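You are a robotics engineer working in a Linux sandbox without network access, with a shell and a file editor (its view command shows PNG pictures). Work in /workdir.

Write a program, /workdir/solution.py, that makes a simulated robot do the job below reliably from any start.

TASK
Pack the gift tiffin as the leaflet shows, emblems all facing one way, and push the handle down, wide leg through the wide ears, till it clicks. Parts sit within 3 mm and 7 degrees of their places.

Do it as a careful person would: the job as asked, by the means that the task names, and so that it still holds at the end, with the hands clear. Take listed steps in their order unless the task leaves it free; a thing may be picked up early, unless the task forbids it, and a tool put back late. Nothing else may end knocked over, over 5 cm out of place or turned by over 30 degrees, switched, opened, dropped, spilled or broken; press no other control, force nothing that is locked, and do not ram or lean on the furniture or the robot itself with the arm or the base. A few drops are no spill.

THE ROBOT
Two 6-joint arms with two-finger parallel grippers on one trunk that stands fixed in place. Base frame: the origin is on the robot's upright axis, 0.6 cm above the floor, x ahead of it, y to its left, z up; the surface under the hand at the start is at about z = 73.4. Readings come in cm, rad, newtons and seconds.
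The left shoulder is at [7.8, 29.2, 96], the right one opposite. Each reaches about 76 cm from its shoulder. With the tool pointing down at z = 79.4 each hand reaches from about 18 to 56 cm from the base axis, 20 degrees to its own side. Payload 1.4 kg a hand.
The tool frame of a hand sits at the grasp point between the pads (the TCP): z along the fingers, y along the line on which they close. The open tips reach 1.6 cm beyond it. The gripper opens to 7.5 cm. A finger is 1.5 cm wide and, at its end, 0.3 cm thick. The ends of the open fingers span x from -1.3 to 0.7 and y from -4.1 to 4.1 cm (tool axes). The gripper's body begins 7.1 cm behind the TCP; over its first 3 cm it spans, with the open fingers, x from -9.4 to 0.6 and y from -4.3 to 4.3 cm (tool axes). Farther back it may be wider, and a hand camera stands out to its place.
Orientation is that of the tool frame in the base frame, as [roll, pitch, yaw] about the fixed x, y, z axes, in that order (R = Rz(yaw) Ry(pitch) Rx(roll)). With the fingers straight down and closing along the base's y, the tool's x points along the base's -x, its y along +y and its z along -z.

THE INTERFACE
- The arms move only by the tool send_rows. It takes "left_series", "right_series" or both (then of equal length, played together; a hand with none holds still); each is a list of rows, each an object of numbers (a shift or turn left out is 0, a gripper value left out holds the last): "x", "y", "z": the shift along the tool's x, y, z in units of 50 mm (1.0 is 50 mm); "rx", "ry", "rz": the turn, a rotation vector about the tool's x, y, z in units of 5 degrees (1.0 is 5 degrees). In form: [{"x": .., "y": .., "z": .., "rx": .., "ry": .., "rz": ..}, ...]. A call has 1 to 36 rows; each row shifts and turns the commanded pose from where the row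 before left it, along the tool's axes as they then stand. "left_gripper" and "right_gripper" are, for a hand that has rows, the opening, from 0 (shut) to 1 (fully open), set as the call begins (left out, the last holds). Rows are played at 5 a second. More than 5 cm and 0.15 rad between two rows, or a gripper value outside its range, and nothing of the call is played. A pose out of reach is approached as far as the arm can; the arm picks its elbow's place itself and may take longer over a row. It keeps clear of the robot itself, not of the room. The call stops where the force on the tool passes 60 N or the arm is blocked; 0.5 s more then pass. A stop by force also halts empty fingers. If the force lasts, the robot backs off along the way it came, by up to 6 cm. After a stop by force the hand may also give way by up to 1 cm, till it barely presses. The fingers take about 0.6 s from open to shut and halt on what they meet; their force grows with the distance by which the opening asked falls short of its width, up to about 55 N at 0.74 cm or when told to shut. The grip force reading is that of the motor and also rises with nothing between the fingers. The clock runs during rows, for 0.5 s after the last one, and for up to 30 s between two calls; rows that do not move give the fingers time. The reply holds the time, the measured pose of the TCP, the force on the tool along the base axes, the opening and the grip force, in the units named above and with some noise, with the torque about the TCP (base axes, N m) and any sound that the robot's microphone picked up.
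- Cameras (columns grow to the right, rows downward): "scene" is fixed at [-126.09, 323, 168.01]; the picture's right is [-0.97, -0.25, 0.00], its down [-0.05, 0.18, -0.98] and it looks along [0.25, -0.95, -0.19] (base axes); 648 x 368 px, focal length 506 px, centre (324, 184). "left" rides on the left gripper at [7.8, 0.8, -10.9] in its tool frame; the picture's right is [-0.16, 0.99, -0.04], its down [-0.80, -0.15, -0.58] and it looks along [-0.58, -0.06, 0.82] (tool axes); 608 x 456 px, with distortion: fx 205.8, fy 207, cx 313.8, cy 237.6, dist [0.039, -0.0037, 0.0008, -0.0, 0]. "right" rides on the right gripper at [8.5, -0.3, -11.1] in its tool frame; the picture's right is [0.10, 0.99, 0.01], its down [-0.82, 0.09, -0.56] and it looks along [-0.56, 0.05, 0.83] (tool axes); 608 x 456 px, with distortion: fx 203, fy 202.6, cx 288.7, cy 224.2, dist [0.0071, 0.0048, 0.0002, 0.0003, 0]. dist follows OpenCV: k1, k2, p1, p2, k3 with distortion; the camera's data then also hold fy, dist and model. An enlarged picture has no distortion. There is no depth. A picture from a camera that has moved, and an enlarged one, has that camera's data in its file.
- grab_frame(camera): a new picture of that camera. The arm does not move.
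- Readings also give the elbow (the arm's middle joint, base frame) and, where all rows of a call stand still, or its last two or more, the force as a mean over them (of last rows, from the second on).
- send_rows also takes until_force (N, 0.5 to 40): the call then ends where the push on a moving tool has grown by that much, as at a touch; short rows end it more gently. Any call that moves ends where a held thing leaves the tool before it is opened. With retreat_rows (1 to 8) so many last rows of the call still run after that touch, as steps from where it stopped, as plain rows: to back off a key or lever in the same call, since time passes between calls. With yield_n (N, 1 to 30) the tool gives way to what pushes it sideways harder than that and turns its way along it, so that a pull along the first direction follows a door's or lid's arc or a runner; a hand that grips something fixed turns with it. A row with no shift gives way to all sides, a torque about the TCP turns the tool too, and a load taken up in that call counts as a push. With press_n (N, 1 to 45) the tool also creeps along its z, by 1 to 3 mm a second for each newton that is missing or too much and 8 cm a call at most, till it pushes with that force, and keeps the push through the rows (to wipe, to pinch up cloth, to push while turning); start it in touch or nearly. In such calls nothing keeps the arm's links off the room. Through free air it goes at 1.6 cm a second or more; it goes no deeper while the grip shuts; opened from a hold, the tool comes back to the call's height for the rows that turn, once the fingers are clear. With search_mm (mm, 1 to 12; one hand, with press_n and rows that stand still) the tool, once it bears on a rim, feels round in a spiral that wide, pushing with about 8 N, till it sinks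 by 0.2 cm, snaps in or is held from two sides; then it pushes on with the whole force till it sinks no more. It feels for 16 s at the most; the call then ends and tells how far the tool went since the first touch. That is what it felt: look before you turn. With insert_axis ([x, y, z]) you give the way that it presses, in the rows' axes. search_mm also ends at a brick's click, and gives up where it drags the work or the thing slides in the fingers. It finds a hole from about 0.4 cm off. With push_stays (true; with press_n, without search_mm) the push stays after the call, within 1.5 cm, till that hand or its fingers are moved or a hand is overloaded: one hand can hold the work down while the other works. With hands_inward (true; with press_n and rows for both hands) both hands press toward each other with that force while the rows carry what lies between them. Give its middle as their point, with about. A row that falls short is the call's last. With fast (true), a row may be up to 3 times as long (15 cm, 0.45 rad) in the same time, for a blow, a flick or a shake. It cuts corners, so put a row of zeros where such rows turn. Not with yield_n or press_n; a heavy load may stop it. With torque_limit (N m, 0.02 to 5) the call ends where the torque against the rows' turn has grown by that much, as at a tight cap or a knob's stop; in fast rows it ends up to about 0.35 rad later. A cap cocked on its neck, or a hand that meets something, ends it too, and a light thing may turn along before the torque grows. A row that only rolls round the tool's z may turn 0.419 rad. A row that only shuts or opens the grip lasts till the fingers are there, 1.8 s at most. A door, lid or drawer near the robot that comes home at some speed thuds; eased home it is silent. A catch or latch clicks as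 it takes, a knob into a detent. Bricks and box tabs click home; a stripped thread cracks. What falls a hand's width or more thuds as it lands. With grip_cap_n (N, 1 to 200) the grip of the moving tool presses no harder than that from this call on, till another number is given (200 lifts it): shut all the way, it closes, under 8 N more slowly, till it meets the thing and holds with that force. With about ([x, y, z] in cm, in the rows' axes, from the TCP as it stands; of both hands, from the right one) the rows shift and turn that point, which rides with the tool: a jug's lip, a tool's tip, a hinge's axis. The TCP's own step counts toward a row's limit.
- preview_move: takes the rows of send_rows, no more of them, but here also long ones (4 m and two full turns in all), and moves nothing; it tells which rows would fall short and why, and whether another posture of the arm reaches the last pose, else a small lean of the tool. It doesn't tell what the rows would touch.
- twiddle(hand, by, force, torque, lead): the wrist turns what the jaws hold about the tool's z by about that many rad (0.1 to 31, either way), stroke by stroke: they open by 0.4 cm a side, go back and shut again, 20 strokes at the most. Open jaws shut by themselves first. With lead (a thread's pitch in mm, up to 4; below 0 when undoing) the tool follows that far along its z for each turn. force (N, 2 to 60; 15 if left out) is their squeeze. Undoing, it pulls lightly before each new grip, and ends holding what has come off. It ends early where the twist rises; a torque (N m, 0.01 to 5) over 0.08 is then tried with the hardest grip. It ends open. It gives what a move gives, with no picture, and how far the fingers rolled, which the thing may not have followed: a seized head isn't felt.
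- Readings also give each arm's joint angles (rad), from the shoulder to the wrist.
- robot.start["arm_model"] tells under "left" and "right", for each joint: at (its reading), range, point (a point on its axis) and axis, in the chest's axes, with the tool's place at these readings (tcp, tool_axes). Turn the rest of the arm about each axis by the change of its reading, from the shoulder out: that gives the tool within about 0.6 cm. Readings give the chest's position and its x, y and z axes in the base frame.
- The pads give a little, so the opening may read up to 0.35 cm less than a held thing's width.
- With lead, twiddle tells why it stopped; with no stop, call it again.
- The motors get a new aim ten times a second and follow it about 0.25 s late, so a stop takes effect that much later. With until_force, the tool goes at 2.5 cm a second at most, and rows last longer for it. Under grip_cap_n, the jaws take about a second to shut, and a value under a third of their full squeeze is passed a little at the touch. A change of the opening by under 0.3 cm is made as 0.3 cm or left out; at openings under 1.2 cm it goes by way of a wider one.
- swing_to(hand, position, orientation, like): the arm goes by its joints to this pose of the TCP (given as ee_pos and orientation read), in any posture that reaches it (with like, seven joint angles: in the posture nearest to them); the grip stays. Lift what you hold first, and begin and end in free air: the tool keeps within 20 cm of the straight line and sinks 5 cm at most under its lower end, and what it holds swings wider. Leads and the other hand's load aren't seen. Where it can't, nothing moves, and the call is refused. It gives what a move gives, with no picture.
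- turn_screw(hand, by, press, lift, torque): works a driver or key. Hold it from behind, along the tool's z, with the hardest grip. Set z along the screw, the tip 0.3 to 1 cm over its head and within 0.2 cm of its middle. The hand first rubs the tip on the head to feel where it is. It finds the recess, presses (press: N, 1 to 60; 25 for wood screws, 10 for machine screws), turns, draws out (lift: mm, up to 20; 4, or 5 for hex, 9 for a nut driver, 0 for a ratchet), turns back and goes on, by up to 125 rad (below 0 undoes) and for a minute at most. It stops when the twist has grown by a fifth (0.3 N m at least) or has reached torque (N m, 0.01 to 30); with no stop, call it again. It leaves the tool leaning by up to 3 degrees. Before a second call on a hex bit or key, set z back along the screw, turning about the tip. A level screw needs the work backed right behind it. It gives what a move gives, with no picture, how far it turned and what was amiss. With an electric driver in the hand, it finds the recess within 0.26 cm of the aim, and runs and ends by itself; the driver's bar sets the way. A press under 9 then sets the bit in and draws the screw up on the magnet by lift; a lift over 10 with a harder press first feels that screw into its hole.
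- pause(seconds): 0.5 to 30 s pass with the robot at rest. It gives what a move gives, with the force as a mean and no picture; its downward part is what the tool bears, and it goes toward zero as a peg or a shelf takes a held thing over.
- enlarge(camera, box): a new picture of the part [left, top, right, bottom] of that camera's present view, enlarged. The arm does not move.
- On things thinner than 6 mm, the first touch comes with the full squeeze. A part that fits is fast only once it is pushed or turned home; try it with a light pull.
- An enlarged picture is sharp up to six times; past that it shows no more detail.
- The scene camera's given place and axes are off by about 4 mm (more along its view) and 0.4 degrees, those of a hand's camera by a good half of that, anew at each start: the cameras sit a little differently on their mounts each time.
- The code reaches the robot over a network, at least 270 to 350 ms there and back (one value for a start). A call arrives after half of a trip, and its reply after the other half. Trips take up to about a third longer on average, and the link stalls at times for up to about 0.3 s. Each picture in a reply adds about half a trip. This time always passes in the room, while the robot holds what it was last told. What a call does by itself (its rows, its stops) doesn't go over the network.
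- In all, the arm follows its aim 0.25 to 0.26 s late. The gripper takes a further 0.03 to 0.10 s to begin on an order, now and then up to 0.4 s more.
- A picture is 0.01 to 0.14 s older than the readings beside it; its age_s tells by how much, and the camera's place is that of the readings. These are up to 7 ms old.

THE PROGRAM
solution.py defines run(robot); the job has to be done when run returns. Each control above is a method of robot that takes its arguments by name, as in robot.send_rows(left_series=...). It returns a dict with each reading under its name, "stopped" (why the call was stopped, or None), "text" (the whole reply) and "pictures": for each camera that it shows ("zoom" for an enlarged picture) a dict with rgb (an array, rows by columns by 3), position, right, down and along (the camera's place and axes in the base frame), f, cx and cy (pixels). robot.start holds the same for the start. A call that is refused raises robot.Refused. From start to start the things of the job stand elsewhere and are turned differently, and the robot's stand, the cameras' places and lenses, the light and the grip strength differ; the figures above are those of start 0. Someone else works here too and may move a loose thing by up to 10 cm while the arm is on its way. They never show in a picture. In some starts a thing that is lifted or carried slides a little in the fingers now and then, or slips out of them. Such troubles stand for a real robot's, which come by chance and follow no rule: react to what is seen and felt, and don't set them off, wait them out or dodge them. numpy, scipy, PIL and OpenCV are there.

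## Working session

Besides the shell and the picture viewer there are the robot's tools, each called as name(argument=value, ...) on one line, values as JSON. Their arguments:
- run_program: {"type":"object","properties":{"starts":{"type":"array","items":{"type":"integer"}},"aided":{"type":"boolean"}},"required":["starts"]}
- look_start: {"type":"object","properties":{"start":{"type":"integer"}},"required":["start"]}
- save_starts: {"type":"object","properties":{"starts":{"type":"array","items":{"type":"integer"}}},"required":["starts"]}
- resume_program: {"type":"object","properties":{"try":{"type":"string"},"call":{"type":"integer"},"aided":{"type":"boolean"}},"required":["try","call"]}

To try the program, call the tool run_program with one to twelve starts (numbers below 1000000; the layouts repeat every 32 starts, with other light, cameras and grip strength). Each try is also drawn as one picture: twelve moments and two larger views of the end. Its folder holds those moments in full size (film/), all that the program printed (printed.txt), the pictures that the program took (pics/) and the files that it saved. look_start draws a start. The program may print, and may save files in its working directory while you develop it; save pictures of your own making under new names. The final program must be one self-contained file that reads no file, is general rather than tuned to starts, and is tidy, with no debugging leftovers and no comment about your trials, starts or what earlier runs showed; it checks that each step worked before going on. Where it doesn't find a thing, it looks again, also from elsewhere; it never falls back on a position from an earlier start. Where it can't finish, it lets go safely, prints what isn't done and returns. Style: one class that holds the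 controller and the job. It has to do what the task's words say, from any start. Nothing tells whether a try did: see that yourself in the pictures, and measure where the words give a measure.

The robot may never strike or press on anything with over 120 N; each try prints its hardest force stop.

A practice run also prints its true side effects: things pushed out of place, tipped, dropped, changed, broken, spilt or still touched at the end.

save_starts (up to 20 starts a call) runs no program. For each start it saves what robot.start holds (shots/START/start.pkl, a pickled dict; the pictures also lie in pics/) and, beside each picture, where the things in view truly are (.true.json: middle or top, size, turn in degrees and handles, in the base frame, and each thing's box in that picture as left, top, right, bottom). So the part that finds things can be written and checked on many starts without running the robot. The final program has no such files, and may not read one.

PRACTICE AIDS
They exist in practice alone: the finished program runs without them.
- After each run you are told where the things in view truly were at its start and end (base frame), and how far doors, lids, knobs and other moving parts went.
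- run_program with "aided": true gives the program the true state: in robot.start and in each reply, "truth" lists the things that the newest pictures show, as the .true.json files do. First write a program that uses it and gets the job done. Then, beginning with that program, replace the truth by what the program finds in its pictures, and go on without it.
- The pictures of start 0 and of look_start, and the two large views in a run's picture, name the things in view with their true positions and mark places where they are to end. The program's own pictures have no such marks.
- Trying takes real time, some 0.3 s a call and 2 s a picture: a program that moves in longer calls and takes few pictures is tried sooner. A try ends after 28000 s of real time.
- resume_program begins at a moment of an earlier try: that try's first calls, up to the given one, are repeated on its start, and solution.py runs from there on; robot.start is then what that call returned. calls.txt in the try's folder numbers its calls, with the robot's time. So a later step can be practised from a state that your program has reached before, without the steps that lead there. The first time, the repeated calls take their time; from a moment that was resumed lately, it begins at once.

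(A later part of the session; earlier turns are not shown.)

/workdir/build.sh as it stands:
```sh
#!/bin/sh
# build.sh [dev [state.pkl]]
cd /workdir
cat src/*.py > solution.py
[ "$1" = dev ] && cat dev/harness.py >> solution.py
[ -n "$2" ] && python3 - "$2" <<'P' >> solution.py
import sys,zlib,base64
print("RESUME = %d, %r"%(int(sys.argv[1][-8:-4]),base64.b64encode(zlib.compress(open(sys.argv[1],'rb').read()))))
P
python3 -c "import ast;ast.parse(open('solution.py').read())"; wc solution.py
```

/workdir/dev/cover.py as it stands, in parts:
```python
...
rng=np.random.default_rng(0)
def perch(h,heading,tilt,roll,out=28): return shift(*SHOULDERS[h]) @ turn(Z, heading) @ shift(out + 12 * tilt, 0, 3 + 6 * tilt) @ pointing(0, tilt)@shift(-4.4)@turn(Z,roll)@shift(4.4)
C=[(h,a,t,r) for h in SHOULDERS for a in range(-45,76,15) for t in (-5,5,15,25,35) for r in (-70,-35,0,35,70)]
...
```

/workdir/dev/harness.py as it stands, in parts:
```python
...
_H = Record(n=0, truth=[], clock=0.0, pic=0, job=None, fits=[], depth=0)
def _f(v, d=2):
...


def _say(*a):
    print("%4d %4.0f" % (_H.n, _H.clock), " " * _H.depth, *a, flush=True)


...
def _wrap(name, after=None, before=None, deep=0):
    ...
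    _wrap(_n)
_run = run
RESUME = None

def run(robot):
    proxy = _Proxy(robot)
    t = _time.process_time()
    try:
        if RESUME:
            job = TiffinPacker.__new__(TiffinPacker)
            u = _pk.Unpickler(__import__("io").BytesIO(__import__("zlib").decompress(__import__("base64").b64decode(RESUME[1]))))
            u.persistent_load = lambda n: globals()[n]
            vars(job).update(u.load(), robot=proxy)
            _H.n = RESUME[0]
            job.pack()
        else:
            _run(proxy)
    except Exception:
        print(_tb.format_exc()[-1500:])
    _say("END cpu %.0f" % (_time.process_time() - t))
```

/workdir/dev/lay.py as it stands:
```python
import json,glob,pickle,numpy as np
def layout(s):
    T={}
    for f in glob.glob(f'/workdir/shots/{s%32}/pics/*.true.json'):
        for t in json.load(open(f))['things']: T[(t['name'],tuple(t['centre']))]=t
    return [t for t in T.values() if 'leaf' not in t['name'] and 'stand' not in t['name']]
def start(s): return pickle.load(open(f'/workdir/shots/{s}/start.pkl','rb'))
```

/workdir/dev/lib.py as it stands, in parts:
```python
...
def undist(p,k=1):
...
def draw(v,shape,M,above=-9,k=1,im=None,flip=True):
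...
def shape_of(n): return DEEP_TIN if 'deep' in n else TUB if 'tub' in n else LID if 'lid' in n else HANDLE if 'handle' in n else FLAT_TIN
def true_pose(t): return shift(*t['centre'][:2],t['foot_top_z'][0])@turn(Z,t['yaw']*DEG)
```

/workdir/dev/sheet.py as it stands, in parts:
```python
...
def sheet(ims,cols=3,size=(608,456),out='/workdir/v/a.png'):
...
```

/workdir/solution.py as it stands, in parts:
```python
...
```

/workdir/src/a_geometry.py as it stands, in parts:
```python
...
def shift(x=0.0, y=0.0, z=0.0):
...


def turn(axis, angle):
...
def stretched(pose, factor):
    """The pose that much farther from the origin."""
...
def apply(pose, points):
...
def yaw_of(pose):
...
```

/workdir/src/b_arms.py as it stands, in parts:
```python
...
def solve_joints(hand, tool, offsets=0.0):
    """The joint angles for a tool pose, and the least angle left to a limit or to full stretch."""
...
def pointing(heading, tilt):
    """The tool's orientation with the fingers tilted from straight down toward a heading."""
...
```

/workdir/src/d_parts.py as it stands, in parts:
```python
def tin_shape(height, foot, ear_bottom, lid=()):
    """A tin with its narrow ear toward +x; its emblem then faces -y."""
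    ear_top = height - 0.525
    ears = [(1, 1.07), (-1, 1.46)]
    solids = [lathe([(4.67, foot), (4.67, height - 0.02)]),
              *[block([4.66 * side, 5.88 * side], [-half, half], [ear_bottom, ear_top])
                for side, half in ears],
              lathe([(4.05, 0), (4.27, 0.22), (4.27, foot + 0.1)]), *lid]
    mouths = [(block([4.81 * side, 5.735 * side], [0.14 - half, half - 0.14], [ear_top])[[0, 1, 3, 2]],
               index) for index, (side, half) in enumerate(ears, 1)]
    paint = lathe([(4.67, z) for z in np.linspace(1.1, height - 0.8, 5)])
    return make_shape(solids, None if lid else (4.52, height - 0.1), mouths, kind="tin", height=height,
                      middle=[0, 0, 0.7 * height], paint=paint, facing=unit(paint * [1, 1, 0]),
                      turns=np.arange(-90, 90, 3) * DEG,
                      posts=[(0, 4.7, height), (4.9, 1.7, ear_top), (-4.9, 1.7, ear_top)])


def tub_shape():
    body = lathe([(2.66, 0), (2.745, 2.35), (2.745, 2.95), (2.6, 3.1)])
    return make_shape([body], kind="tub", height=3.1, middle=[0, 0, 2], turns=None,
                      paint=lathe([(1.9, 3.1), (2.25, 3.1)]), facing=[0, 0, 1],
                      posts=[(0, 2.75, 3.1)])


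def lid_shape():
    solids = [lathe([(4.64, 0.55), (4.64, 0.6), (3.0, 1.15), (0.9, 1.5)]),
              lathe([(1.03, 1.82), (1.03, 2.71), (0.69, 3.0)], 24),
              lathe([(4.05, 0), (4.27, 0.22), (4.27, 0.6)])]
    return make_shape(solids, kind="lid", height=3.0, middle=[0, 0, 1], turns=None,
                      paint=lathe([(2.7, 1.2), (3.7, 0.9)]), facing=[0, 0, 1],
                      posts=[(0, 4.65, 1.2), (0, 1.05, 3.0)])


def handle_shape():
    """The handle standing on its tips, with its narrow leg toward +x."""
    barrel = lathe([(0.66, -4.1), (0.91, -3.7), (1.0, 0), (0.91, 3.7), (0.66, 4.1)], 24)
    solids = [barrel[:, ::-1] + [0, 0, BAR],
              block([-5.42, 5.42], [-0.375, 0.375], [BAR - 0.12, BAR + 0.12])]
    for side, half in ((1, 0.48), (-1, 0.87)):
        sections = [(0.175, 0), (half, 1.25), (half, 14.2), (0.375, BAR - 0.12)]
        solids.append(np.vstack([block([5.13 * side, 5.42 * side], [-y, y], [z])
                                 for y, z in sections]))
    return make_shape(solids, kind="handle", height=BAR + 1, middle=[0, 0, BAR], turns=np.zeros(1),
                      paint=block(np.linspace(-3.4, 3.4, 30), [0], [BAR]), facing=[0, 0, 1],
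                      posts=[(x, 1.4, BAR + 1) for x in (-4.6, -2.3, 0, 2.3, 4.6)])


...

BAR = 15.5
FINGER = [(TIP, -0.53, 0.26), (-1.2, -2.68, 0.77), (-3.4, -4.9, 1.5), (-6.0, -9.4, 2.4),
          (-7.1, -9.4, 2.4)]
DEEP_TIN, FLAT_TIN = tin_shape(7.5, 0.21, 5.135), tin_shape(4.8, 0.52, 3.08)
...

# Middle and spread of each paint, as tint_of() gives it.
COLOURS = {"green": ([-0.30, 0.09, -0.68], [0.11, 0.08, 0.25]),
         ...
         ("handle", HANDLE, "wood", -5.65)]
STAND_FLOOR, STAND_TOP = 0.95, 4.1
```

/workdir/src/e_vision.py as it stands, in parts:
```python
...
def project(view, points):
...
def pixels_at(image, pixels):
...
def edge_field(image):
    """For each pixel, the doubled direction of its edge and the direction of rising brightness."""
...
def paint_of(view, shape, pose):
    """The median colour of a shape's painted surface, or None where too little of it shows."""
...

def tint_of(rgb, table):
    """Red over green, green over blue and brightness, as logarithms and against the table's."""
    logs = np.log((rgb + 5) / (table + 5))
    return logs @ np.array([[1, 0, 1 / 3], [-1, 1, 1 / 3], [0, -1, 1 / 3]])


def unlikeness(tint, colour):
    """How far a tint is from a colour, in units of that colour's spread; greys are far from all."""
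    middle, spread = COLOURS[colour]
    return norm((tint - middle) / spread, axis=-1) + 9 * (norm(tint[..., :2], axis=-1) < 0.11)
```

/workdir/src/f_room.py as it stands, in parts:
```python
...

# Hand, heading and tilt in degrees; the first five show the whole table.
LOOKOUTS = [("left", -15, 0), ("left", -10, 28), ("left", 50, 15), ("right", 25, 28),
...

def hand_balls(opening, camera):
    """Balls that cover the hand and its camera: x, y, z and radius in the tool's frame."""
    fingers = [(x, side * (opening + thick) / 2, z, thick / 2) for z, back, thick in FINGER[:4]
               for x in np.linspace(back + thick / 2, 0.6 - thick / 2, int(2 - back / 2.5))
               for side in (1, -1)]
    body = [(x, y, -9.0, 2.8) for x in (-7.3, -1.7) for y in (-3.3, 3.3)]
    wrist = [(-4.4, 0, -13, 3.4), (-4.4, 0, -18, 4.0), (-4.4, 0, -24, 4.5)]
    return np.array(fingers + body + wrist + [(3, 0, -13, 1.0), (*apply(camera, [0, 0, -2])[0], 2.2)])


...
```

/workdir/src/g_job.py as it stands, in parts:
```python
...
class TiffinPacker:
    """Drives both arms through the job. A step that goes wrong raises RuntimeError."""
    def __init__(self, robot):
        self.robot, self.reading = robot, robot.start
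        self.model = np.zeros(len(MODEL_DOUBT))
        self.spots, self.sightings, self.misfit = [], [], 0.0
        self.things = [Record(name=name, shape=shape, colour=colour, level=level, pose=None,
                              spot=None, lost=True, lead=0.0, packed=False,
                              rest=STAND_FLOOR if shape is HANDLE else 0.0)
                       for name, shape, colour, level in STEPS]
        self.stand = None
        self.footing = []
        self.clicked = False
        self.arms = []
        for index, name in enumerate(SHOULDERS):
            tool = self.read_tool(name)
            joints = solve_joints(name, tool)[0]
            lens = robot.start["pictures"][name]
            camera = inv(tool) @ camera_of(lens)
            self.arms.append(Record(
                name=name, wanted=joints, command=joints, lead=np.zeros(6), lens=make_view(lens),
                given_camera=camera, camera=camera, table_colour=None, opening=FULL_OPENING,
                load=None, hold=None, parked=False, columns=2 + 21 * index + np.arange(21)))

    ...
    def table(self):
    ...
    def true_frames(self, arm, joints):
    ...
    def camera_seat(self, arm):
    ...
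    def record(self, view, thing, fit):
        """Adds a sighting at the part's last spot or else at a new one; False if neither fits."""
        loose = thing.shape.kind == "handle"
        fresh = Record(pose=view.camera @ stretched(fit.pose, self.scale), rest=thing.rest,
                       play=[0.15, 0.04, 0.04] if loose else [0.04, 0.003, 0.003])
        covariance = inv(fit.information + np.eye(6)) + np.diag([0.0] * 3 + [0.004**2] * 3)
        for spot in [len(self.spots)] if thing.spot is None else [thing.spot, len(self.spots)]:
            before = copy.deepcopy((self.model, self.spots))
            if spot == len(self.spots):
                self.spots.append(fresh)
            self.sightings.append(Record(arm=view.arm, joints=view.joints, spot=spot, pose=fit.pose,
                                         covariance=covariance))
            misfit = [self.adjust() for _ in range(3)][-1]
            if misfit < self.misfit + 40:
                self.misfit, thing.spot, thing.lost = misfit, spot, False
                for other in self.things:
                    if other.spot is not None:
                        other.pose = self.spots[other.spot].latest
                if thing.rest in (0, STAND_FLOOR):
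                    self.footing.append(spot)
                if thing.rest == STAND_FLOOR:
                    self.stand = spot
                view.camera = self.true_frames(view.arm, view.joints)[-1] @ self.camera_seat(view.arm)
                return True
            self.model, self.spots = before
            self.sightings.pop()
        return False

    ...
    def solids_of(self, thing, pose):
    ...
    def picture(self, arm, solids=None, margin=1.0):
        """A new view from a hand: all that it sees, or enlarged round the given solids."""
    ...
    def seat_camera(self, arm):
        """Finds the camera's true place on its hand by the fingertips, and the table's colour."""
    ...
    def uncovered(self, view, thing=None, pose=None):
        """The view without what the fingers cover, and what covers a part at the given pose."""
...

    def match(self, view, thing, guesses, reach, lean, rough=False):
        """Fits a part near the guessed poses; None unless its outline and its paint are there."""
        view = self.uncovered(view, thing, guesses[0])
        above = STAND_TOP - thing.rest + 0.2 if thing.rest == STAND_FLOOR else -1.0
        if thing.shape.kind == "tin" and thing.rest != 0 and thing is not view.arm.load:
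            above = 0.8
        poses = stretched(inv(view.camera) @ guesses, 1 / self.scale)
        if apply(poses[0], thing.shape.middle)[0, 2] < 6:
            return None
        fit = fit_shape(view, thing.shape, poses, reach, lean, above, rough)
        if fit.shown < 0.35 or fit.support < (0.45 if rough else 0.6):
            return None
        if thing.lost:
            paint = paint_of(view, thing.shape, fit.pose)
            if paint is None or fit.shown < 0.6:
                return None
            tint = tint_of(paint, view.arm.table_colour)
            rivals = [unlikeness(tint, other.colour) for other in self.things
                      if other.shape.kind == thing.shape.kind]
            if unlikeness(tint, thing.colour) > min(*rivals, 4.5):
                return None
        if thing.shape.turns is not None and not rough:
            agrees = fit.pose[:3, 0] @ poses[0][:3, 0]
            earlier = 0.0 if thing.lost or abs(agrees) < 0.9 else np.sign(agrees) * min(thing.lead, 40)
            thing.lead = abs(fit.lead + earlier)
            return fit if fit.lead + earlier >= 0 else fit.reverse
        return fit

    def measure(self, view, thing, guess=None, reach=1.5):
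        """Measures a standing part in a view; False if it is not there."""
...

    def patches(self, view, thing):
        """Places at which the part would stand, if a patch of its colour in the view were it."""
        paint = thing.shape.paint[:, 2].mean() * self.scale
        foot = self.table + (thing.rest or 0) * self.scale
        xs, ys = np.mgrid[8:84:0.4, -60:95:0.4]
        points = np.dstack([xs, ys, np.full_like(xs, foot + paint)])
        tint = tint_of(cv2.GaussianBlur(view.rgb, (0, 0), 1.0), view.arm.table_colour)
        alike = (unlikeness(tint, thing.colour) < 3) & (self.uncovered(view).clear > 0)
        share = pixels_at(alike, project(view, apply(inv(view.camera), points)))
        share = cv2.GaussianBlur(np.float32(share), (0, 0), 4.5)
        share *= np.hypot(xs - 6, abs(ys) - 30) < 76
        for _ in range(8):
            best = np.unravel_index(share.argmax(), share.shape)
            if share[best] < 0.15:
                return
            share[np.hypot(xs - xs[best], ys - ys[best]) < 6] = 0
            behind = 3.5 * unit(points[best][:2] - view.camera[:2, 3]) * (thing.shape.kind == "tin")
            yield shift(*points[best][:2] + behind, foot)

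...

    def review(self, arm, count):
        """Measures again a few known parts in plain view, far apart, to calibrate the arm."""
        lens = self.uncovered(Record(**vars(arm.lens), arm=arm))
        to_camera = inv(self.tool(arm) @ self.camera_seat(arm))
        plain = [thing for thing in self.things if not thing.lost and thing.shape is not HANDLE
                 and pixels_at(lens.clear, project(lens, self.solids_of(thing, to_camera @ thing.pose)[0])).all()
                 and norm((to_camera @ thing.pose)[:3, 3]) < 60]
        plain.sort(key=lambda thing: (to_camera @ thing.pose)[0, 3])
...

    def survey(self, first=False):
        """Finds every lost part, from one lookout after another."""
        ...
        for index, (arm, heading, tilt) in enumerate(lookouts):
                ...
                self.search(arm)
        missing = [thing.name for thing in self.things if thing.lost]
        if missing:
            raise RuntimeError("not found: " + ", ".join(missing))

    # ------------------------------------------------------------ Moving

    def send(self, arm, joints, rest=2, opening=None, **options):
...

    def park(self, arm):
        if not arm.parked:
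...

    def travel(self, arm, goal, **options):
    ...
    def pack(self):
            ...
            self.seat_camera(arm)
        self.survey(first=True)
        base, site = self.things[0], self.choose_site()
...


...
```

```bash
cd /workdir; python3 - <<'E'
def sub(p,*pairs):
    s=open(p).read()
    for a,b in zip(pairs[::2],pairs[1::2]):
        if isinstance(a,tuple):
            i=s.index(a[0]);j=s.index(a[1],i) if a[1] else len(s);s=s[:i]+b+s[j:]
        else:
            assert s.count(a)==1,(a,s.count(a));s=s.replace(a,b)
    open(p,'w').write(s)
import inspect
open('dev/ed.py','w').write('''def sub(p,*pairs):
    import glob
    p=glob.glob('/workdir/src/'+p+'*.py')[0] if len(p)==1 else '/workdir/'+p
    s=open(p).read()
    for a,b in zip(pairs[::2],pairs[1::2]):
        if isinstance(a,tuple):
            assert s.count(a[0])==1,(a,s.count(a[0]))
            i=s.index(a[0]);j=s.index(a[1],i+1) if a[1] else len(s);s=s[:i]+b+s[j:]
        else:
            assert s.count(a)==1,(a,s.count(a));s=s.replace(a,b)
    open(p,'w').write(s)
''')
E
cd dev; python3 - <<'E'
from ed import sub
sub('d',
'''middle=[0, 0, 0.7 * height], paint''','''middle=[0, 0, 0.7 * height], ring=(4.52, height), paint''',
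'''middle=[0, 0, 2], turns=None,''','''middle=[0, 0, 2], ring=(2.72, 3.0), turns=None,''',
'''middle=[0, 0, 1], turns=None,''','''middle=[0, 0, 1], ring=(4.64, 0.6), turns=None,''',
'''middle=[0, 0, BAR], turns=np.zeros(1),''','''middle=[0, 0, BAR], ring=(None, BAR + STAND_FLOOR), turns=np.zeros(1),''',
'''STAND_FLOOR, STAND_TOP = 0.95, 4.1\n''','',
'BAR = 15.5\n','BAR = 15.5\nSTAND_FLOOR, STAND_TOP = 0.95, 4.1\n',
('# Middle and spread of each paint',None),'''# Each paint as tint_of() gives it.
GREEN, YELLOW, RED = [-0.30, 0.09, -0.34], [0.13, 0.48, -0.22], [0.48, -0.07, -0.34]
BROWN, BLUE, PINK = [0.33, 0.08, -0.40], [-0.42, -0.61, -0.32], [0.30, -0.23, 0.0]
TEAL, WOOD = [-0.48, 0.03, -0.22], [0.29, 0.25, -0.22]

# The leaflet's steps: each part, its paint, and how high it sits in the frame of the tin before it.
STEPS = [("deep tin", DEEP_TIN, GREEN, 0.0),
         ("first choco tub", TUB, BROWN, 0.44),
         ("second choco tub", TUB, BROWN, 3.54),
         ("yellow tin", FLAT_TIN, YELLOW, 6.96),
         ("cheese tub", TUB, BLUE, 0.75),
         ("red tin", FLAT_TIN, RED, 4.26),
         ("jam tub", TUB, PINK, 0.75),
         ("lid", LID, TEAL, 4.26),
         ("handle", HANDLE, WOOD, -5.61)]


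''')
sub('e',('def tint_of',None),'''def tint_of(rgb, table):
    """Red over green, green over blue and half the brightness, as logarithms against the table."""
    logs = np.log((rgb + 5) / (table + 5))
    return logs @ np.array([[1, 0, 1 / 6], [-1, 1, 1 / 6], [0, -1, 1 / 6]])


def likeness(tint, paint):
    """From 0 to 1, how well a tint agrees with a paint that may be paler or deeper."""
    share = tint[..., :2] @ paint[:2] / norm(paint[:2])**2
    off = norm(tint - share.clip(0.5, 1.6)[..., None] * paint, axis=-1)
    return (2.5 * share).clip(0, 1) * np.exp(-0.5 * (off / 0.25)**2)


def ring_scores(image, clear, radius):
    """For each pixel, the share of a circle round it that has edges along it."""
    y, x = np.mgrid[-int(radius) - 4:int(radius) + 5, -int(radius) - 4:int(radius) + 5]
    band = np.exp(-0.5 * (np.hypot(x, y) - radius)**2 / 1.1**2)
    field, twice = edge_field(image) * clear[..., None], 2 * np.arctan2(y, x)
    return sum(cv2.filter2D(field[..., k], -1, band * wave(twice) / band.sum())
               for k, wave in enumerate((np.cos, np.sin)))


''')
sub('f',('# Hand, heading and tilt','\n\ndef hand_balls'),'''# Hand, heading, tilt and roll in degrees; the first six show the whole table.
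LOOKOUTS = [("left", -15, -5, -35), ("left", -30, 15, -35), ("left", 30, -5, 0), ("left", 45, 15, 0),
            ("right", 45, 15, 35), ("right", 0, 25, -70), ("right", 15, 25, 35), ("right", 15, 0, 0),
            ("left", -45, 35, -35), ("left", -10, 28, 0), ("left", 15, 5, -35), ("left", 30, -5, 35),
            ("left", 60, 15, 70)]
''')
sub('g',
'''colour=colour, level=level, pose=None,''','''tint=np.array(tint), tints=[], level=level, pose=None,''',
'for name, shape, colour, level in STEPS]\n','for name, shape, tint, level in STEPS]\n        self.surveyed = False\n',
('        if thing.lost:\n            paint','        if thing.shape.turns is not None and not rough'),
'''        paint = paint_of(view, thing.shape, fit.pose)
        fit.tints = [] if paint is None else [tint_of(paint, view.arm.table_colour)]
        if thing.lost and (fit.shown < 0.6 or not self.may_be(thing, fit.tints)):
            return None
''',
'''    def match(self''','''    def may_be(self, thing, tints):
        """Whether tints are those of a part; before the parts are told apart, of any of its shape."""
        alike = [other for other in self.things if other.shape is thing.shape]
        if not tints:
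            return False
        if not self.surveyed:
            return max(likeness(tints[0], other.tint) for other in alike) > 0.15
        nearest = min(alike, key=lambda other: norm(other.tint - tints[0]))
        return (nearest.tint == thing.tint).all() and likeness(tints[0], thing.tint) > 0.15

    def match(self''',
'''spot, False
''','''spot, False
                thing.tints += fit.tints
''',
('    def patches(','    def review('),'''    def candidates(self, view, thing):
        """Places on the table at which a view shows the part's round edge, or the handle's wood."""
        radius, height = thing.shape.ring
        xs, ys = np.mgrid[8:84:0.2, -58:92:0.2]
        seen = apply(inv(view.camera), np.dstack([xs, ys, 0 * xs + self.table + height * self.scale]))
        pixels = np.float32(project(view, seen))
        clear = pixels_at(self.uncovered(view).clear, pixels) * (norm(seen, axis=2) < 68)
        if radius:
            image = cv2.remap(view.image, pixels, None, cv2.INTER_LINEAR)
            scores = ring_scores(image, clear, radius * self.scale / 0.2)
        else:
            wood = likeness(tint_of(cv2.blur(view.rgb, (3, 3)), view.arm.table_colour), thing.tint)
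            wood = pixels_at(wood, pixels) * clear
            scores = cv2.GaussianBlur(wood, (0, 0), 4) - cv2.GaussianBlur(wood, (0, 0), 12)
            scores = 3 * cv2.GaussianBlur(scores.clip(0)**2, (0, 0), 9)**0.5
        for other in self.things:
            if not other.lost and other.rest == 0 and radius:
                scores[np.hypot(xs - other.pose[0, 3], ys - other.pose[1, 3]) < 5] = 0
        for _ in range(6):
            best = np.unravel_index(scores.argmax(), scores.shape)
            if scores[best] > 0.3:
                yield shift(xs[best], ys[best], self.table + thing.rest * self.scale)
            scores[np.hypot(xs - xs[best], ys - ys[best]) < 4] = 0

    def spot_in(self, view, thing):
        """Tries the likely places of a lost part in a wide view, then enlarged; True if found."""
        view.camera = self.true_frames(view.arm, view.joints)[-1] @ self.camera_seat(view.arm)
        yaws = np.arange(0, 180, 15 if thing.shape is HANDLE else 180) * DEG
        fits = [self.match(view, thing, place @ turn(Z, yaws), 3.0, 0.04, rough=True)
                for place in self.candidates(view, thing)]
        for fit in sorted(filter(None, fits), key=lambda fit: -fit.support)[:3]:
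            guess = view.camera @ stretched(fit.pose, self.scale)
            taken = any(norm((other.pose - guess)[:2, 3]) < 4.5 for other in self.things
                        if not other.lost and other.rest == 0)
            if not taken and self.measure(self.picture(view.arm, self.solids_of(thing, guess), 1.5), thing, guess):
                return True
        return False

    def search(self, arm):
        """Looks for all lost parts from where the hand is; tubs first, as they fix the table's height."""
        view, missed = self.picture(arm), []
        for thing in sorted(self.things, key=lambda thing: thing.shape is not TUB):
            ready = thing.shape is TUB or any(sighting.arm is arm for sighting in self.sightings)
            vain = not self.surveyed and any(shape is thing.shape for shape in missed)
            if thing.lost and ready and not vain and not self.spot_in(view, thing):
                missed.append(thing.shape)

    def tell_apart(self):
        """Gives the parts of each shape the names that suit their paints best, and notes the paints."""
        for shape in (TUB, FLAT_TIN):
            alike = [thing for thing in self.things if thing.shape is shape]
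            order = min(itertools.permutations(map(copy.copy, alike)), key=lambda order: norm(
                [np.median(seen.tints, axis=0) - thing.tint for seen, thing in zip(order, alike)]))
            for seen, thing in zip(order, alike):
                thing.pose, thing.spot, thing.lead, thing.tints = seen.pose, seen.spot, seen.lead, seen.tints
        self.things[1].tints = self.things[2].tints = self.things[1].tints + self.things[2].tints
        for thing in self.things:
            thing.tint = np.median(thing.tints, axis=0)
        self.surveyed = True

''',
('    def survey(','        missing = '),'''    def survey(self):
        """Finds every lost part, from one lookout after another; the first round calibrates too."""
        for index, (hand, *angles) in enumerate(LOOKOUTS):
            arm, calibrating = self.arms[hand == "right"], not self.surveyed and index < 6
            if calibrating or any(thing.lost for thing in self.things):
                self.travel(arm, self.perch(arm, *np.radians(angles)), opening=FULL_OPENING)
            if calibrating:
                self.review(arm, 3)
            if any(thing.lost for thing in self.things):
                self.search(arm)
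''',
'''", ".join(missing))
''','''", ".join(missing))
        if not self.surveyed:
            self.tell_apart()
''',
('    def perch(','    def park('),'''    def perch(self, arm, heading, tilt, roll=0.0):
        """A pose high over the table and near the shoulder."""
        pose = turn(Z, heading) @ shift(28 + 12 * tilt, 0, 3 + 6 * tilt) @ pointing(0, tilt)
        joints = solve_joints(arm.name, shift(*SHOULDERS[arm.name]) @ pose)[0]
        return self.true_frames(arm, joints + [0, 0, 0, 0, 0, roll])[-1]

''','self.survey(first=True)','self.survey()')
sub('dev/harness.py','_run = run\n','''def _tints(s, r):
    _H.truth = [t for c in ("scene",) for t in s.robot.grab_frame(camera=c).get("truth", [])]
    print("FOUND", *["%s%s%s" % (t.name[:3], _f(t.pose[:2, 3], 0), "" if t.shape.turns is None else "%.0f/%.0f" % (yaw_of(t.pose) / DEG, t.lead)) for t in s.things], "calls", _H.n, "mf %.0f/%d" % (s.misfit, len(s.sightings)))
    if SURVEY_ONLY:
        raise SystemExit


SURVEY_ONLY = False
_wrap("tell_apart", _tints)
_run = run
''','    except Exception:\n','    except SystemExit:\n        return\n    except Exception:\n',
'''def _say(*a):
    print("%4d %4.0f" % (_H.n, _H.clock), " " * _H.depth, *a, flush=True)''','''def _say(*a):
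    with open("trace.txt", "a") as f:
        print("%4d %4.0f" % (_H.n, _H.clock), " " * _H.depth, *a, file=f)''','_tb.format_exc()[-1500:]','"EXC", repr(_sys.exc_info()[1]), [(f.name, f.lineno) for f in _tb.extract_tb(_sys.exc_info()[2]) if f.name != "new"]')
E
cat > cand.py <<'E'
from lib import *
from lay import *
from multiprocessing import Pool
cv2.setNumThreads(1)
KEY=['deep','choco','choco','yellow','cheese','red','jam','lid','handle']
def one(s):
    r=start(s);J=TiffinPacker(Record(start=r));L=layout(s);out=[]
    for arm in J.arms:
        p=undist(r['pictures'][arm.name]);J.robot=Record(enlarge=lambda **k:{'pictures':{'zoom':p}});J.seat_camera(arm);v=J.picture(arm)
        for k in (0,1,3,7,8):
            th=J.things[k];C=list(J.candidates(v,th));yaws=np.arange(0,180,15 if k==8 else 180)*DEG
            F=[J.match(v,th,c@turn(Z,yaws),3.,.04,True) for c in C];used=set()
            for t in L:
                if shape_of(t['name']) is th.shape:
                    P=true_pose(t);pts=th.shape.points[th.shape.points[:,2]>(4 if k==8 else -1)];vis=pixels_at(J.uncovered(v).clear,project(v,apply(inv(v.camera)@P,pts))).mean();d=norm((P-v.camera)[:3,3])
                    i=[i for i,c in enumerate(C) if norm((c-P)[:2,3])<6];used|=set(i)
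                    if vis>.9 and d<58: out.append((s,t['name'][:9],'nocand' if not i else 'nofit' if not any(F[j] for j in i) else 'ok',round(d),i[0] if i else -1))
            out+=[(s,th.name[:5],'false',round(f.support,2),i) for i,f in enumerate(F) if f and i not in used]
    return out
R=sum(Pool(2).map(one,range(32)),[])
from collections import Counter
print(sorted(Counter((r[1],r[2]) for r in R).items()));print([r for r in R if r[2][:2]=='no']);print([(r[1],float(r[3])) for r in R if r[2]=='false' and r[3]>.6]);print(Counter(r[4] for r in R if r[2]=='ok'))
E
export OMP_NUM_THREADS=1 OPENBLAS_NUM_THREADS=1; time python3 cand.py
```

```text
[(('cheese co', 'ok'), 29), (('choco coo', 'nocand'), 1), (('choco coo', 'ok'), 57), (('deep ', 'false'), 4), (('deep tiff', 'nofit'), 3), (('deep tiff', 'ok'), 26), (('first', 'false'), 102), (('handl', 'false'), 15), (('jam cooki', 'ok'), 36), (('lid', 'false'), 94), (('red tiffi', 'nofit'), 1), (('red tiffi', 'ok'), 18), (('tiffin ha', 'nocand'), 2), (('tiffin ha', 'ok'), 7), (('tiffin li', 'ok'), 26), (('yello', 'false'), 7), (('yellow ti', 'nofit'), 1), (('yellow ti', 'ok'), 20)]
[(2, 'deep tiff', 'nofit', 39, 0), (7, 'red tiffi', 'nofit', 42, 2), (17, 'deep tiff', 'nofit', 40, 0), (21, 'choco coo', 'nocand', 50, -1), (26, 'yellow ti', 'nofit', 47, 0), (27, 'tiffin ha', 'nocand', 55, -1), (30, 'deep tiff', 'nofit', 52, 2), (30, 'tiffin ha', 'nocand', 53, -1)]
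[('first', 0.7), ('lid', 0.61), ('first', 0.67), ('lid', 0.8), ('lid', 0.82), ('lid', 0.65), ('first', 0.67), ('lid', 0.88), ('lid', 0.8), ('lid', 0.79), ('lid', 0.88), ('lid', 0.78), ('lid', 0.79), ('first', 0.67), ('deep ', 0.62), ('first', 0.66), ('yello', 0.64), ('first', 0.64), ('lid', 0.7), ('first', 1.0), ('first', 0.62), ('lid', 0.72), ('lid', 0.83), ('lid', 0.63), ('first', 0.62), ('lid', 0.74), ('lid', 0.84), ('lid', 0.74), ('first', 0.72), ('lid', 0.84), ('first', 0.72), ('first', 0.74), ('first', 0.63), ('first', 0.62), ('lid', 0.89), ('lid', 0.64), ('lid', 0.69), ('lid', 0.78), ('lid', 0.76), ('lid', 0.77), ('lid', 0.71), ('handl', 0.61), ('first', 0.69), ('first', 0.73), ('lid', 0.79), ('lid', 0.77), ('lid', 0.73), ('first', 0.62), ('lid', 0.75), ('lid', 0.76), ('first', 1.0), ('lid', 0.71), ('first', 0.99), ('first', 0.8), ('lid', 0.69), ('first', 0.64), ('lid', 0.63), ('handl', 0.62), ('lid', 0.63), ('lid', 0.79), ('lid', 0.85), ('handl', 0.68), ('lid', 0.77), ('lid', 0.75), ('lid', 0.63), ('first', 0.61), ('first', 0.63), ('first', 0.61), ('lid', 0.72), ('first', 1.0), ('lid', 0.79), ('lid', 0.79), ('lid', 0.82), ('first', 0.91), ('first', 1.0), ('first', 0.66), ('lid', 0.79), ('lid', 0.68), ('lid', 0.79), ('lid', 0.83), ('first', 0.69), ('first', 0.72), ('lid', 0.62), ('lid', 0.8), ('lid', 0.81), ('first', 0.64), ('handl', 0.63), ('first', 0.62), ('lid', 0.76), ('lid', 0.79), ('lid', 0.8), ('lid', 0.82), ('lid', 0.76), ('lid', 0.76), ('handl', 0.64), ('first', 0.76), ('lid', 0.94), ('lid', 0.73), ('lid', 0.72), ('first', 0.64), ('first', 0.62), ('lid', 0.82), ('lid', 0.71), ('lid', 0.66), ('lid', 0.8), ('lid', 0.64), ('lid', 0.76), ('lid', 0.68), ('first', 0.63)]
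Counter({0: 113, 1: 65, 2: 30, 3: 10, 4: 1})
real	2m28.010s
user	4m16.644s
sys	0m15.092s
```

```bash
cd /workdir/dev; python3 - <<'E'
from ed import sub
sub('e','(2.5 * share).clip(0, 1)','(4 * share - 0.8).clip(0, 1)')
sub('dev/cand.py',"round(f.support,2),i) for","round(f.support,2),i,crop(v,th,f,s)) for","def one(s):",'''def crop(v,th,f,s):
    im=draw(v,th.shape,f.pose,k=2,flip=False);c=project(v,apply(f.pose,th.shape.middle))[0]*2
    return lab(cv2.getRectSubPix(im,(240,180),tuple(c))[::-1,::-1],'%d %s %.2f'%(s,th.name[:3],f.support))
def one(s):''',"print([(r[1],float(r[3])) for r in R if r[2]=='false' and r[3]>.6]);","sheet([r[5] for r in sorted([r for r in R if r[2]=='false'],key=lambda r:-r[3])[:28]],7,(240,180));")
E
export OMP_NUM_THREADS=1 OPENBLAS_NUM_THREADS=1; time python3 cand.py
```

```text
[(('cheese co', 'ok'), 29), (('choco coo', 'nocand'), 1), (('choco coo', 'nofit'), 1), (('choco coo', 'ok'), 56), (('deep ', 'false'), 2), (('deep tiff', 'nofit'), 3), (('deep tiff', 'ok'), 26), (('first', 'false'), 45), (('handl', 'false'), 13), (('jam cooki', 'ok'), 36), (('lid', 'false'), 35), (('red tiffi', 'nofit'), 2), (('red tiffi', 'ok'), 17), (('tiffin ha', 'nocand'), 2), (('tiffin ha', 'ok'), 7), (('tiffin li', 'ok'), 26), (('yello', 'false'), 7), (('yellow ti', 'nofit'), 1), (('yellow ti', 'ok'), 20)]
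[(2, 'deep tiff', 'nofit', 39, 0), (7, 'red tiffi', 'nofit', 42, 2), (13, 'red tiffi', 'nofit', 40, 0), (17, 'deep tiff', 'nofit', 40, 0), (19, 'choco coo', 'nofit', 40, 2), (21, 'choco coo', 'nocand', 50, -1), (26, 'yellow ti', 'nofit', 47, 0), (27, 'tiffin ha', 'nocand', 55, -1), (30, 'deep tiff', 'nofit', 52, 2), (30, 'tiffin ha', 'nocand', 53, -1)]
Counter({0: 112, 1: 65, 2: 29, 3: 10, 4: 1})
real	2m31.375s
user	4m8.756s
sys	0m12.262s
```

View /workdir/v/a.png

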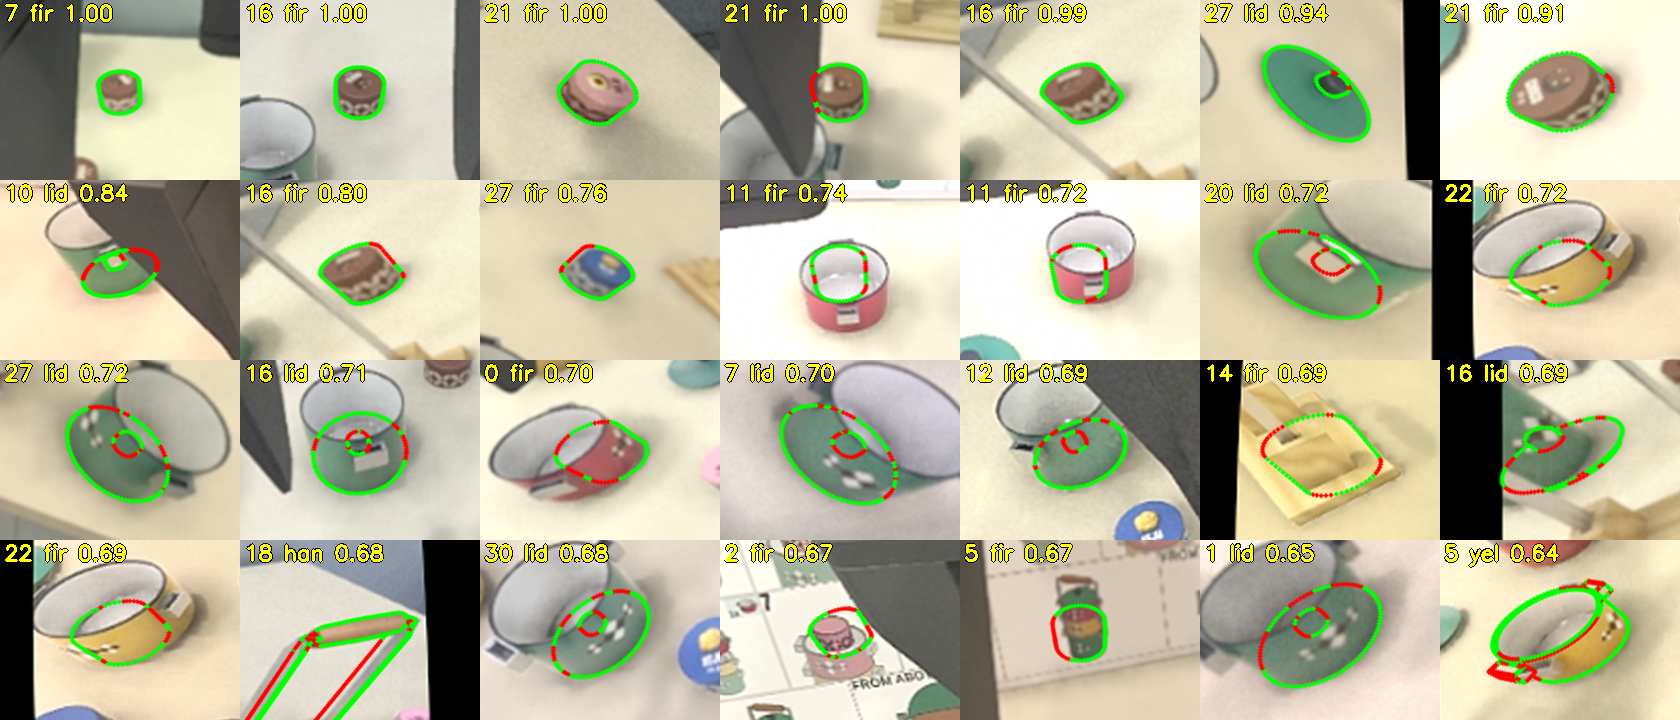

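```bash
cd /workdir/dev; python3 - <<'E'
from ed import sub
sub('g','(0.45 if rough else 0.6)','(0.5 if rough else 0.7 if thing.lost else 0.6)')
E
cd ..; ./build.sh dev; echo "SURVEY_ONLY = True" >> solution.py
```

```text
 1536  9432 78945 solution.py
```

run_program(starts=[2,11,19,21,27,30], aided=true)

```text
start 2: the program ran to its end; ended at 69 s after 39 calls; force stops 0; side effects: none; picture: runs/020_start2/film.png
truly, at the start (base frame, cm): deep tiffin tin middle [29.3, 27.6, 77.3], turned -121.0 degrees; choco cookie tub middle [39.6, -18.9, 75.1], turned -100.0 degrees; choco cookie tub middle [56.3, 28.9, 75.1], turned -154.0 degrees; yellow tiffin tin middle [26.6, 45.5, 76.0], turned 82.0 degrees; cheese cookie tub middle [41.3, -4.5, 75.1], turned 63.0 degrees; red tiffin tin middle [27.9, 70.4, 76.0], turned -94.0 degrees; jam cookie tub middle [40.0, 14.0, 75.1], turned 64.0 degrees; tiffin lid middle [42.3, 45.1, 75.1], turned 115.0 degrees; tiffin handle middle [56.0, 12.4, 82.7], turned -84.0 degrees; handle stand middle [56.3, 12.4, 75.6], turned -84.0 degrees
truly, at the end (base frame, cm): deep tiffin tin middle [29.3, 27.6, 77.3], turned -121.0 degrees; choco cookie tub middle [39.6, -18.9, 75.1], turned -100.0 degrees; choco cookie tub middle [56.3, 28.9, 75.1], turned -154.0 degrees; yellow tiffin tin middle [26.6, 45.5, 76.0], turned 82.0 degrees; cheese cookie tub middle [41.3, -4.5, 75.1], turned 63.0 degrees; red tiffin tin middle [27.9, 70.4, 76.0], turned -94.0 degrees; jam cookie tub middle [40.0, 14.0, 75.1], turned 64.0 degrees; tiffin lid middle [42.3, 45.1, 75.1], turned 115.0 degrees; tiffin handle middle [56.0, 12.4, 82.7], turned -84.0 degrees; leaflet middle [61.4, 65.4, 86.9], turned -85.0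 degrees
FOUND dee[29 28]-121/10 fir[55 29] sec[39 -18] yel[26 45]81/42 che[41 -4] red[28 70]-94/37 jam[39 14] lid[42 45] han[56 13]-84/53 calls 39 mf 41/20

start 11: the program ran to its end; ended at 64 s after 36 calls; force stops 0; side effects: none; picture: runs/020_start11/film.png
truly, at the start (base frame, cm): deep tiffin tin middle [57.2, 21.0, 76.8], turned 67.0 degrees; choco cookie tub middle [43.3, -3.9, 74.6], turned -134.0 degrees; choco cookie tub middle [42.7, -18.0, 74.6], turned 75.0 degrees; yellow tiffin tin middle [39.6, 8.8, 75.5], turned 88.0 degrees; cheese cookie tub middle [31.3, -22.2, 74.6], turned -151.0 degrees; red tiffin tin middle [61.5, 38.9, 75.5], turned 172.0 degrees; jam cookie tub middle [62.7, -7.3, 74.6], turned 97.0 degrees; tiffin lid middle [51.2, 52.4, 74.6], turned -87.0 degrees; tiffin handle middle [54.1, -20.4, 82.1], turned -105.0 degrees; handle stand middle [54.3, -20.5, 75.1], turned -105.0 degrees
truly, at the end (base frame, cm): deep tiffin tin middle [57.2, 21.0, 76.8], turned 67.0 degrees; choco cookie tub middle [43.3, -3.9, 74.6], turned -134.0 degrees; choco cookie tub middle [42.7, -18.0, 74.6], turned 75.0 degrees; yellow tiffin tin middle [39.6, 8.8, 75.5], turned 88.0 degrees; cheese cookie tub middle [31.3, -22.2, 74.6], turned -151.0 degrees; red tiffin tin middle [61.5, 38.9, 75.5], turned 172.0 degrees; jam cookie tub middle [62.7, -7.3, 74.6], turned 97.0 degrees; tiffin lid middle [51.2, 52.4, 74.6], turned -87.0 degrees; tiffin handle middle [54.1, -20.4, 82.1], turned -105.0 degrees; handle stand middle [54.3, -20.5, 75.1], turned -105.0 degrees
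FOUND dee[56 22]68/42 fir[42 -3] sec[42 -18] yel[38 9]89/67 che[30 -22] red[60 40]172/38 jam[62 -6] lid[50 53] han[54 -20]-104/121 calls 36 mf 55/19

start 19: the program ran to its end; ended at 66 s after 38 calls; force stops 0; side effects: none; picture: runs/020_start19/film.png
truly, at the start (base frame, cm): deep tiffin tin middle [36.8, -1.6, 78.1], turned 77.0 degrees; choco cookie tub middle [46.4, -12.9, 76.0], turned 100.0 degrees; choco cookie tub middle [26.7, -16.2, 76.0], turned 93.0 degrees; yellow tiffin tin middle [51.1, 14.5, 76.8], turned 171.0 degrees; cheese cookie tub middle [28.2, -4.4, 76.0], turned -21.0 degrees; red tiffin tin middle [47.0, 30.3, 76.8], turned 78.0 degrees; jam cookie tub middle [25.5, -30.0, 76.0], turned -170.0 degrees; tiffin lid middle [33.3, 12.8, 75.9], turned 76.0 degrees; tiffin handle middle [45.1, -31.2, 83.4], turned -86.0 degrees; handle stand middle [45.3, -31.1, 76.5], turned -86.0 degrees
truly, at the end (base frame, cm): deep tiffin tin middle [36.8, -1.6, 78.1], turned 77.0 degrees; choco cookie tub middle [46.4, -12.9, 76.0], turned 100.0 degrees; choco cookie tub middle [26.7, -16.2, 76.0], turned 93.0 degrees; yellow tiffin tin middle [51.1, 14.5, 76.8], turned 171.0 degrees; cheese cookie tub middle [28.2, -4.4, 76.0], turned -21.0 degrees; red tiffin tin middle [47.0, 30.3, 76.8], turned 78.0 degrees; jam cookie tub middle [25.5, -30.0, 76.0], turned -170.0 degrees; tiffin lid middle [33.3, 12.8, 75.9], turned 76.0 degrees; tiffin handle middle [45.1, -31.2, 83.4], turned -86.0 degrees; handle stand middle [45.3, -31.1, 76.5], turned -86.0 degrees
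FOUND dee[36 -2]76/41 fir[46 -14] sec[26 -17] yel[51 14]170/21 che[28 -5] red[47 30]78/69 jam[25 -31] lid[33 12] han[45 -32]-86/100 calls 38 mf 46/20

start 21: the program ran to its end; ended at 63 s after 37 calls; force stops 0; side effects: none; picture: runs/020_start21/film.png
truly, at the start (base frame, cm): deep tiffin tin middle [38.3, 5.2, 78.3], turned 96.0 degrees; choco cookie tub middle [49.6, 3.3, 76.1], turned -164.0 degrees; choco cookie tub middle [29.1, 23.0, 76.1], turned -132.0 degrees; yellow tiffin tin middle [45.9, 36.0, 77.0], turned 50.0 degrees; cheese cookie tub middle [59.6, 13.8, 76.1], turned 136.0 degrees; red tiffin tin middle [33.1, 58.0, 77.0], turned 124.0 degrees; jam cookie tub middle [49.6, -20.6, 76.1], turned -13.0 degrees; tiffin lid middle [30.1, 38.6, 76.1], turned 79.0 degrees; tiffin handle middle [64.2, -5.7, 83.7], turned -83.0 degrees
truly, at the end (base frame, cm): deep tiffin tin middle [38.3, 5.2, 78.3], turned 96.0 degrees; choco cookie tub middle [49.6, 3.3, 76.1], turned -164.0 degrees; choco cookie tub middle [29.1, 23.0, 76.1], turned -132.0 degrees; yellow tiffin tin middle [45.9, 36.0, 77.0], turned 50.0 degrees; cheese cookie tub middle [59.6, 13.8, 76.1], turned 136.0 degrees; red tiffin tin middle [33.1, 58.0, 77.0], turned 124.0 degrees; jam cookie tub middle [49.6, -20.6, 76.1], turned -13.0 degrees; tiffin lid middle [30.1, 38.6, 76.1], turned 79.0 degrees; tiffin handle middle [64.2, -5.7, 83.7], turned -83.0 degrees; handle stand middle [64.4, -5.6, 76.6], turned -83.0 degrees
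FOUND dee[37 5]97/10 fir[28 23] sec[48 3] yel[44 36]49/69 che[58 13] red[32 58]123/58 jam[48 -21] lid[29 39] han[63 -6]-84/81 calls 37 mf 77/19

start 27: the program ran to its end; ended at 56 s after 32 calls; force stops 0; side effects: none; picture: runs/020_start27/film.png
truly, at the start (base frame, cm): deep tiffin tin middle [42.6, 11.4, 77.4], turned 175.0 degrees; choco cookie tub middle [32.9, -25.2, 75.3], turned -24.0 degrees; choco cookie tub middle [50.0, -36.4, 75.3], turned -136.0 degrees; yellow tiffin tin middle [68.3, 15.5, 76.1], turned -7.0 degrees; cheese cookie tub middle [64.8, -11.2, 75.3], turned -130.0 degrees; red tiffin tin middle [49.8, 25.1, 76.1], turned 3.0 degrees; jam cookie tub middle [48.9, -27.1, 75.3], turned -79.0 degrees; tiffin lid middle [45.4, -9.5, 75.2], turned -103.0 degrees; tiffin handle middle [63.4, -29.2, 82.8], turned -155.0 degrees; handle stand middle [63.5, -29.4, 75.7], turned -155.0 degrees
truly, at the end (base frame, cm): deep tiffin tin middle [42.6, 11.4, 77.4], turned 175.0 degrees; choco cookie tub middle [32.9, -25.2, 75.3], turned -24.0 degrees; choco cookie tub middle [50.0, -36.4, 75.3], turned -136.0 degrees; yellow tiffin tin middle [68.3, 15.5, 76.1], turned -7.0 degrees; cheese cookie tub middle [64.8, -11.2, 75.3], turned -130.0 degrees; red tiffin tin middle [49.8, 25.1, 76.1], turned 3.0 degrees; jam cookie tub middle [48.9, -27.1, 75.3], turned -79.0 degrees; tiffin lid middle [45.4, -9.5, 75.2], turned -103.0 degrees; tiffin handle middle [63.4, -29.2, 82.8], turned -155.0 degrees; handle stand middle [63.5, -29.4, 75.7], turned -155.0 degrees
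FOUND dee[41 11]174/40 fir[31 -26] sec[48 -37] yel[67 15]-7/6 che[63 -12] red[48 24]3/53 jam[47 -28] lid[44 -10] han[62 -30]-155/104 calls 32 mf 61/19

start 30: the program ran to its end; ended at 66 s after 35 calls; force stops 0; side effects: none; picture: runs/020_start30/film.png
truly, at the start (base frame, cm): deep tiffin tin middle [36.9, 11.7, 78.4], turned -21.0 degrees; choco cookie tub middle [32.0, -10.4, 76.1], turned 65.0 degrees; choco cookie tub middle [49.1, -3.5, 76.1], turned -33.0 degrees; yellow tiffin tin middle [37.7, 29.5, 77.0], turned -162.0 degrees; cheese cookie tub middle [34.6, -1.3, 76.1], turned -69.0 degrees; red tiffin tin middle [59.1, 23.1, 77.0], turned -169.0 degrees; jam cookie tub middle [39.7, -13.1, 76.1], turned 177.0 degrees; tiffin lid middle [42.4, 47.3, 76.0], turned 90.0 degrees; tiffin handle middle [56.5, -19.7, 84.1], turned -86.0 degrees; handle stand middle [56.8, -19.7, 76.6], turned -86.0 degrees
truly, at the end (base frame, cm): deep tiffin tin middle [36.9, 11.7, 78.4], turned -21.0 degrees; choco cookie tub middle [32.0, -10.4, 76.1], turned 65.0 degrees; choco cookie tub middle [49.1, -3.5, 76.1], turned -33.0 degrees; yellow tiffin tin middle [37.7, 29.5, 77.0], turned -162.0 degrees; cheese cookie tub middle [34.6, -1.3, 76.1], turned -69.0 degrees; red tiffin tin middle [59.1, 23.1, 77.0], turned -169.0 degrees; jam cookie tub middle [39.7, -13.1, 76.1], turned 177.0 degrees; tiffin lid middle [42.4, 47.3, 76.0], turned 90.0 degrees; tiffin handle middle [56.5, -19.7, 84.1], turned -86.0 degrees; handle stand middle [56.8, -19.7, 76.6], turned -86.0 degrees
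FOUND dee[37 11]-23/35 fir[31 -11] sec[48 -5] yel[38 28]-164/65 che[34 -2] red[59 22]-170/36 jam[39 -14] lid[43 46] han[56 -21]-88/154 calls 35 mf 54/20
```

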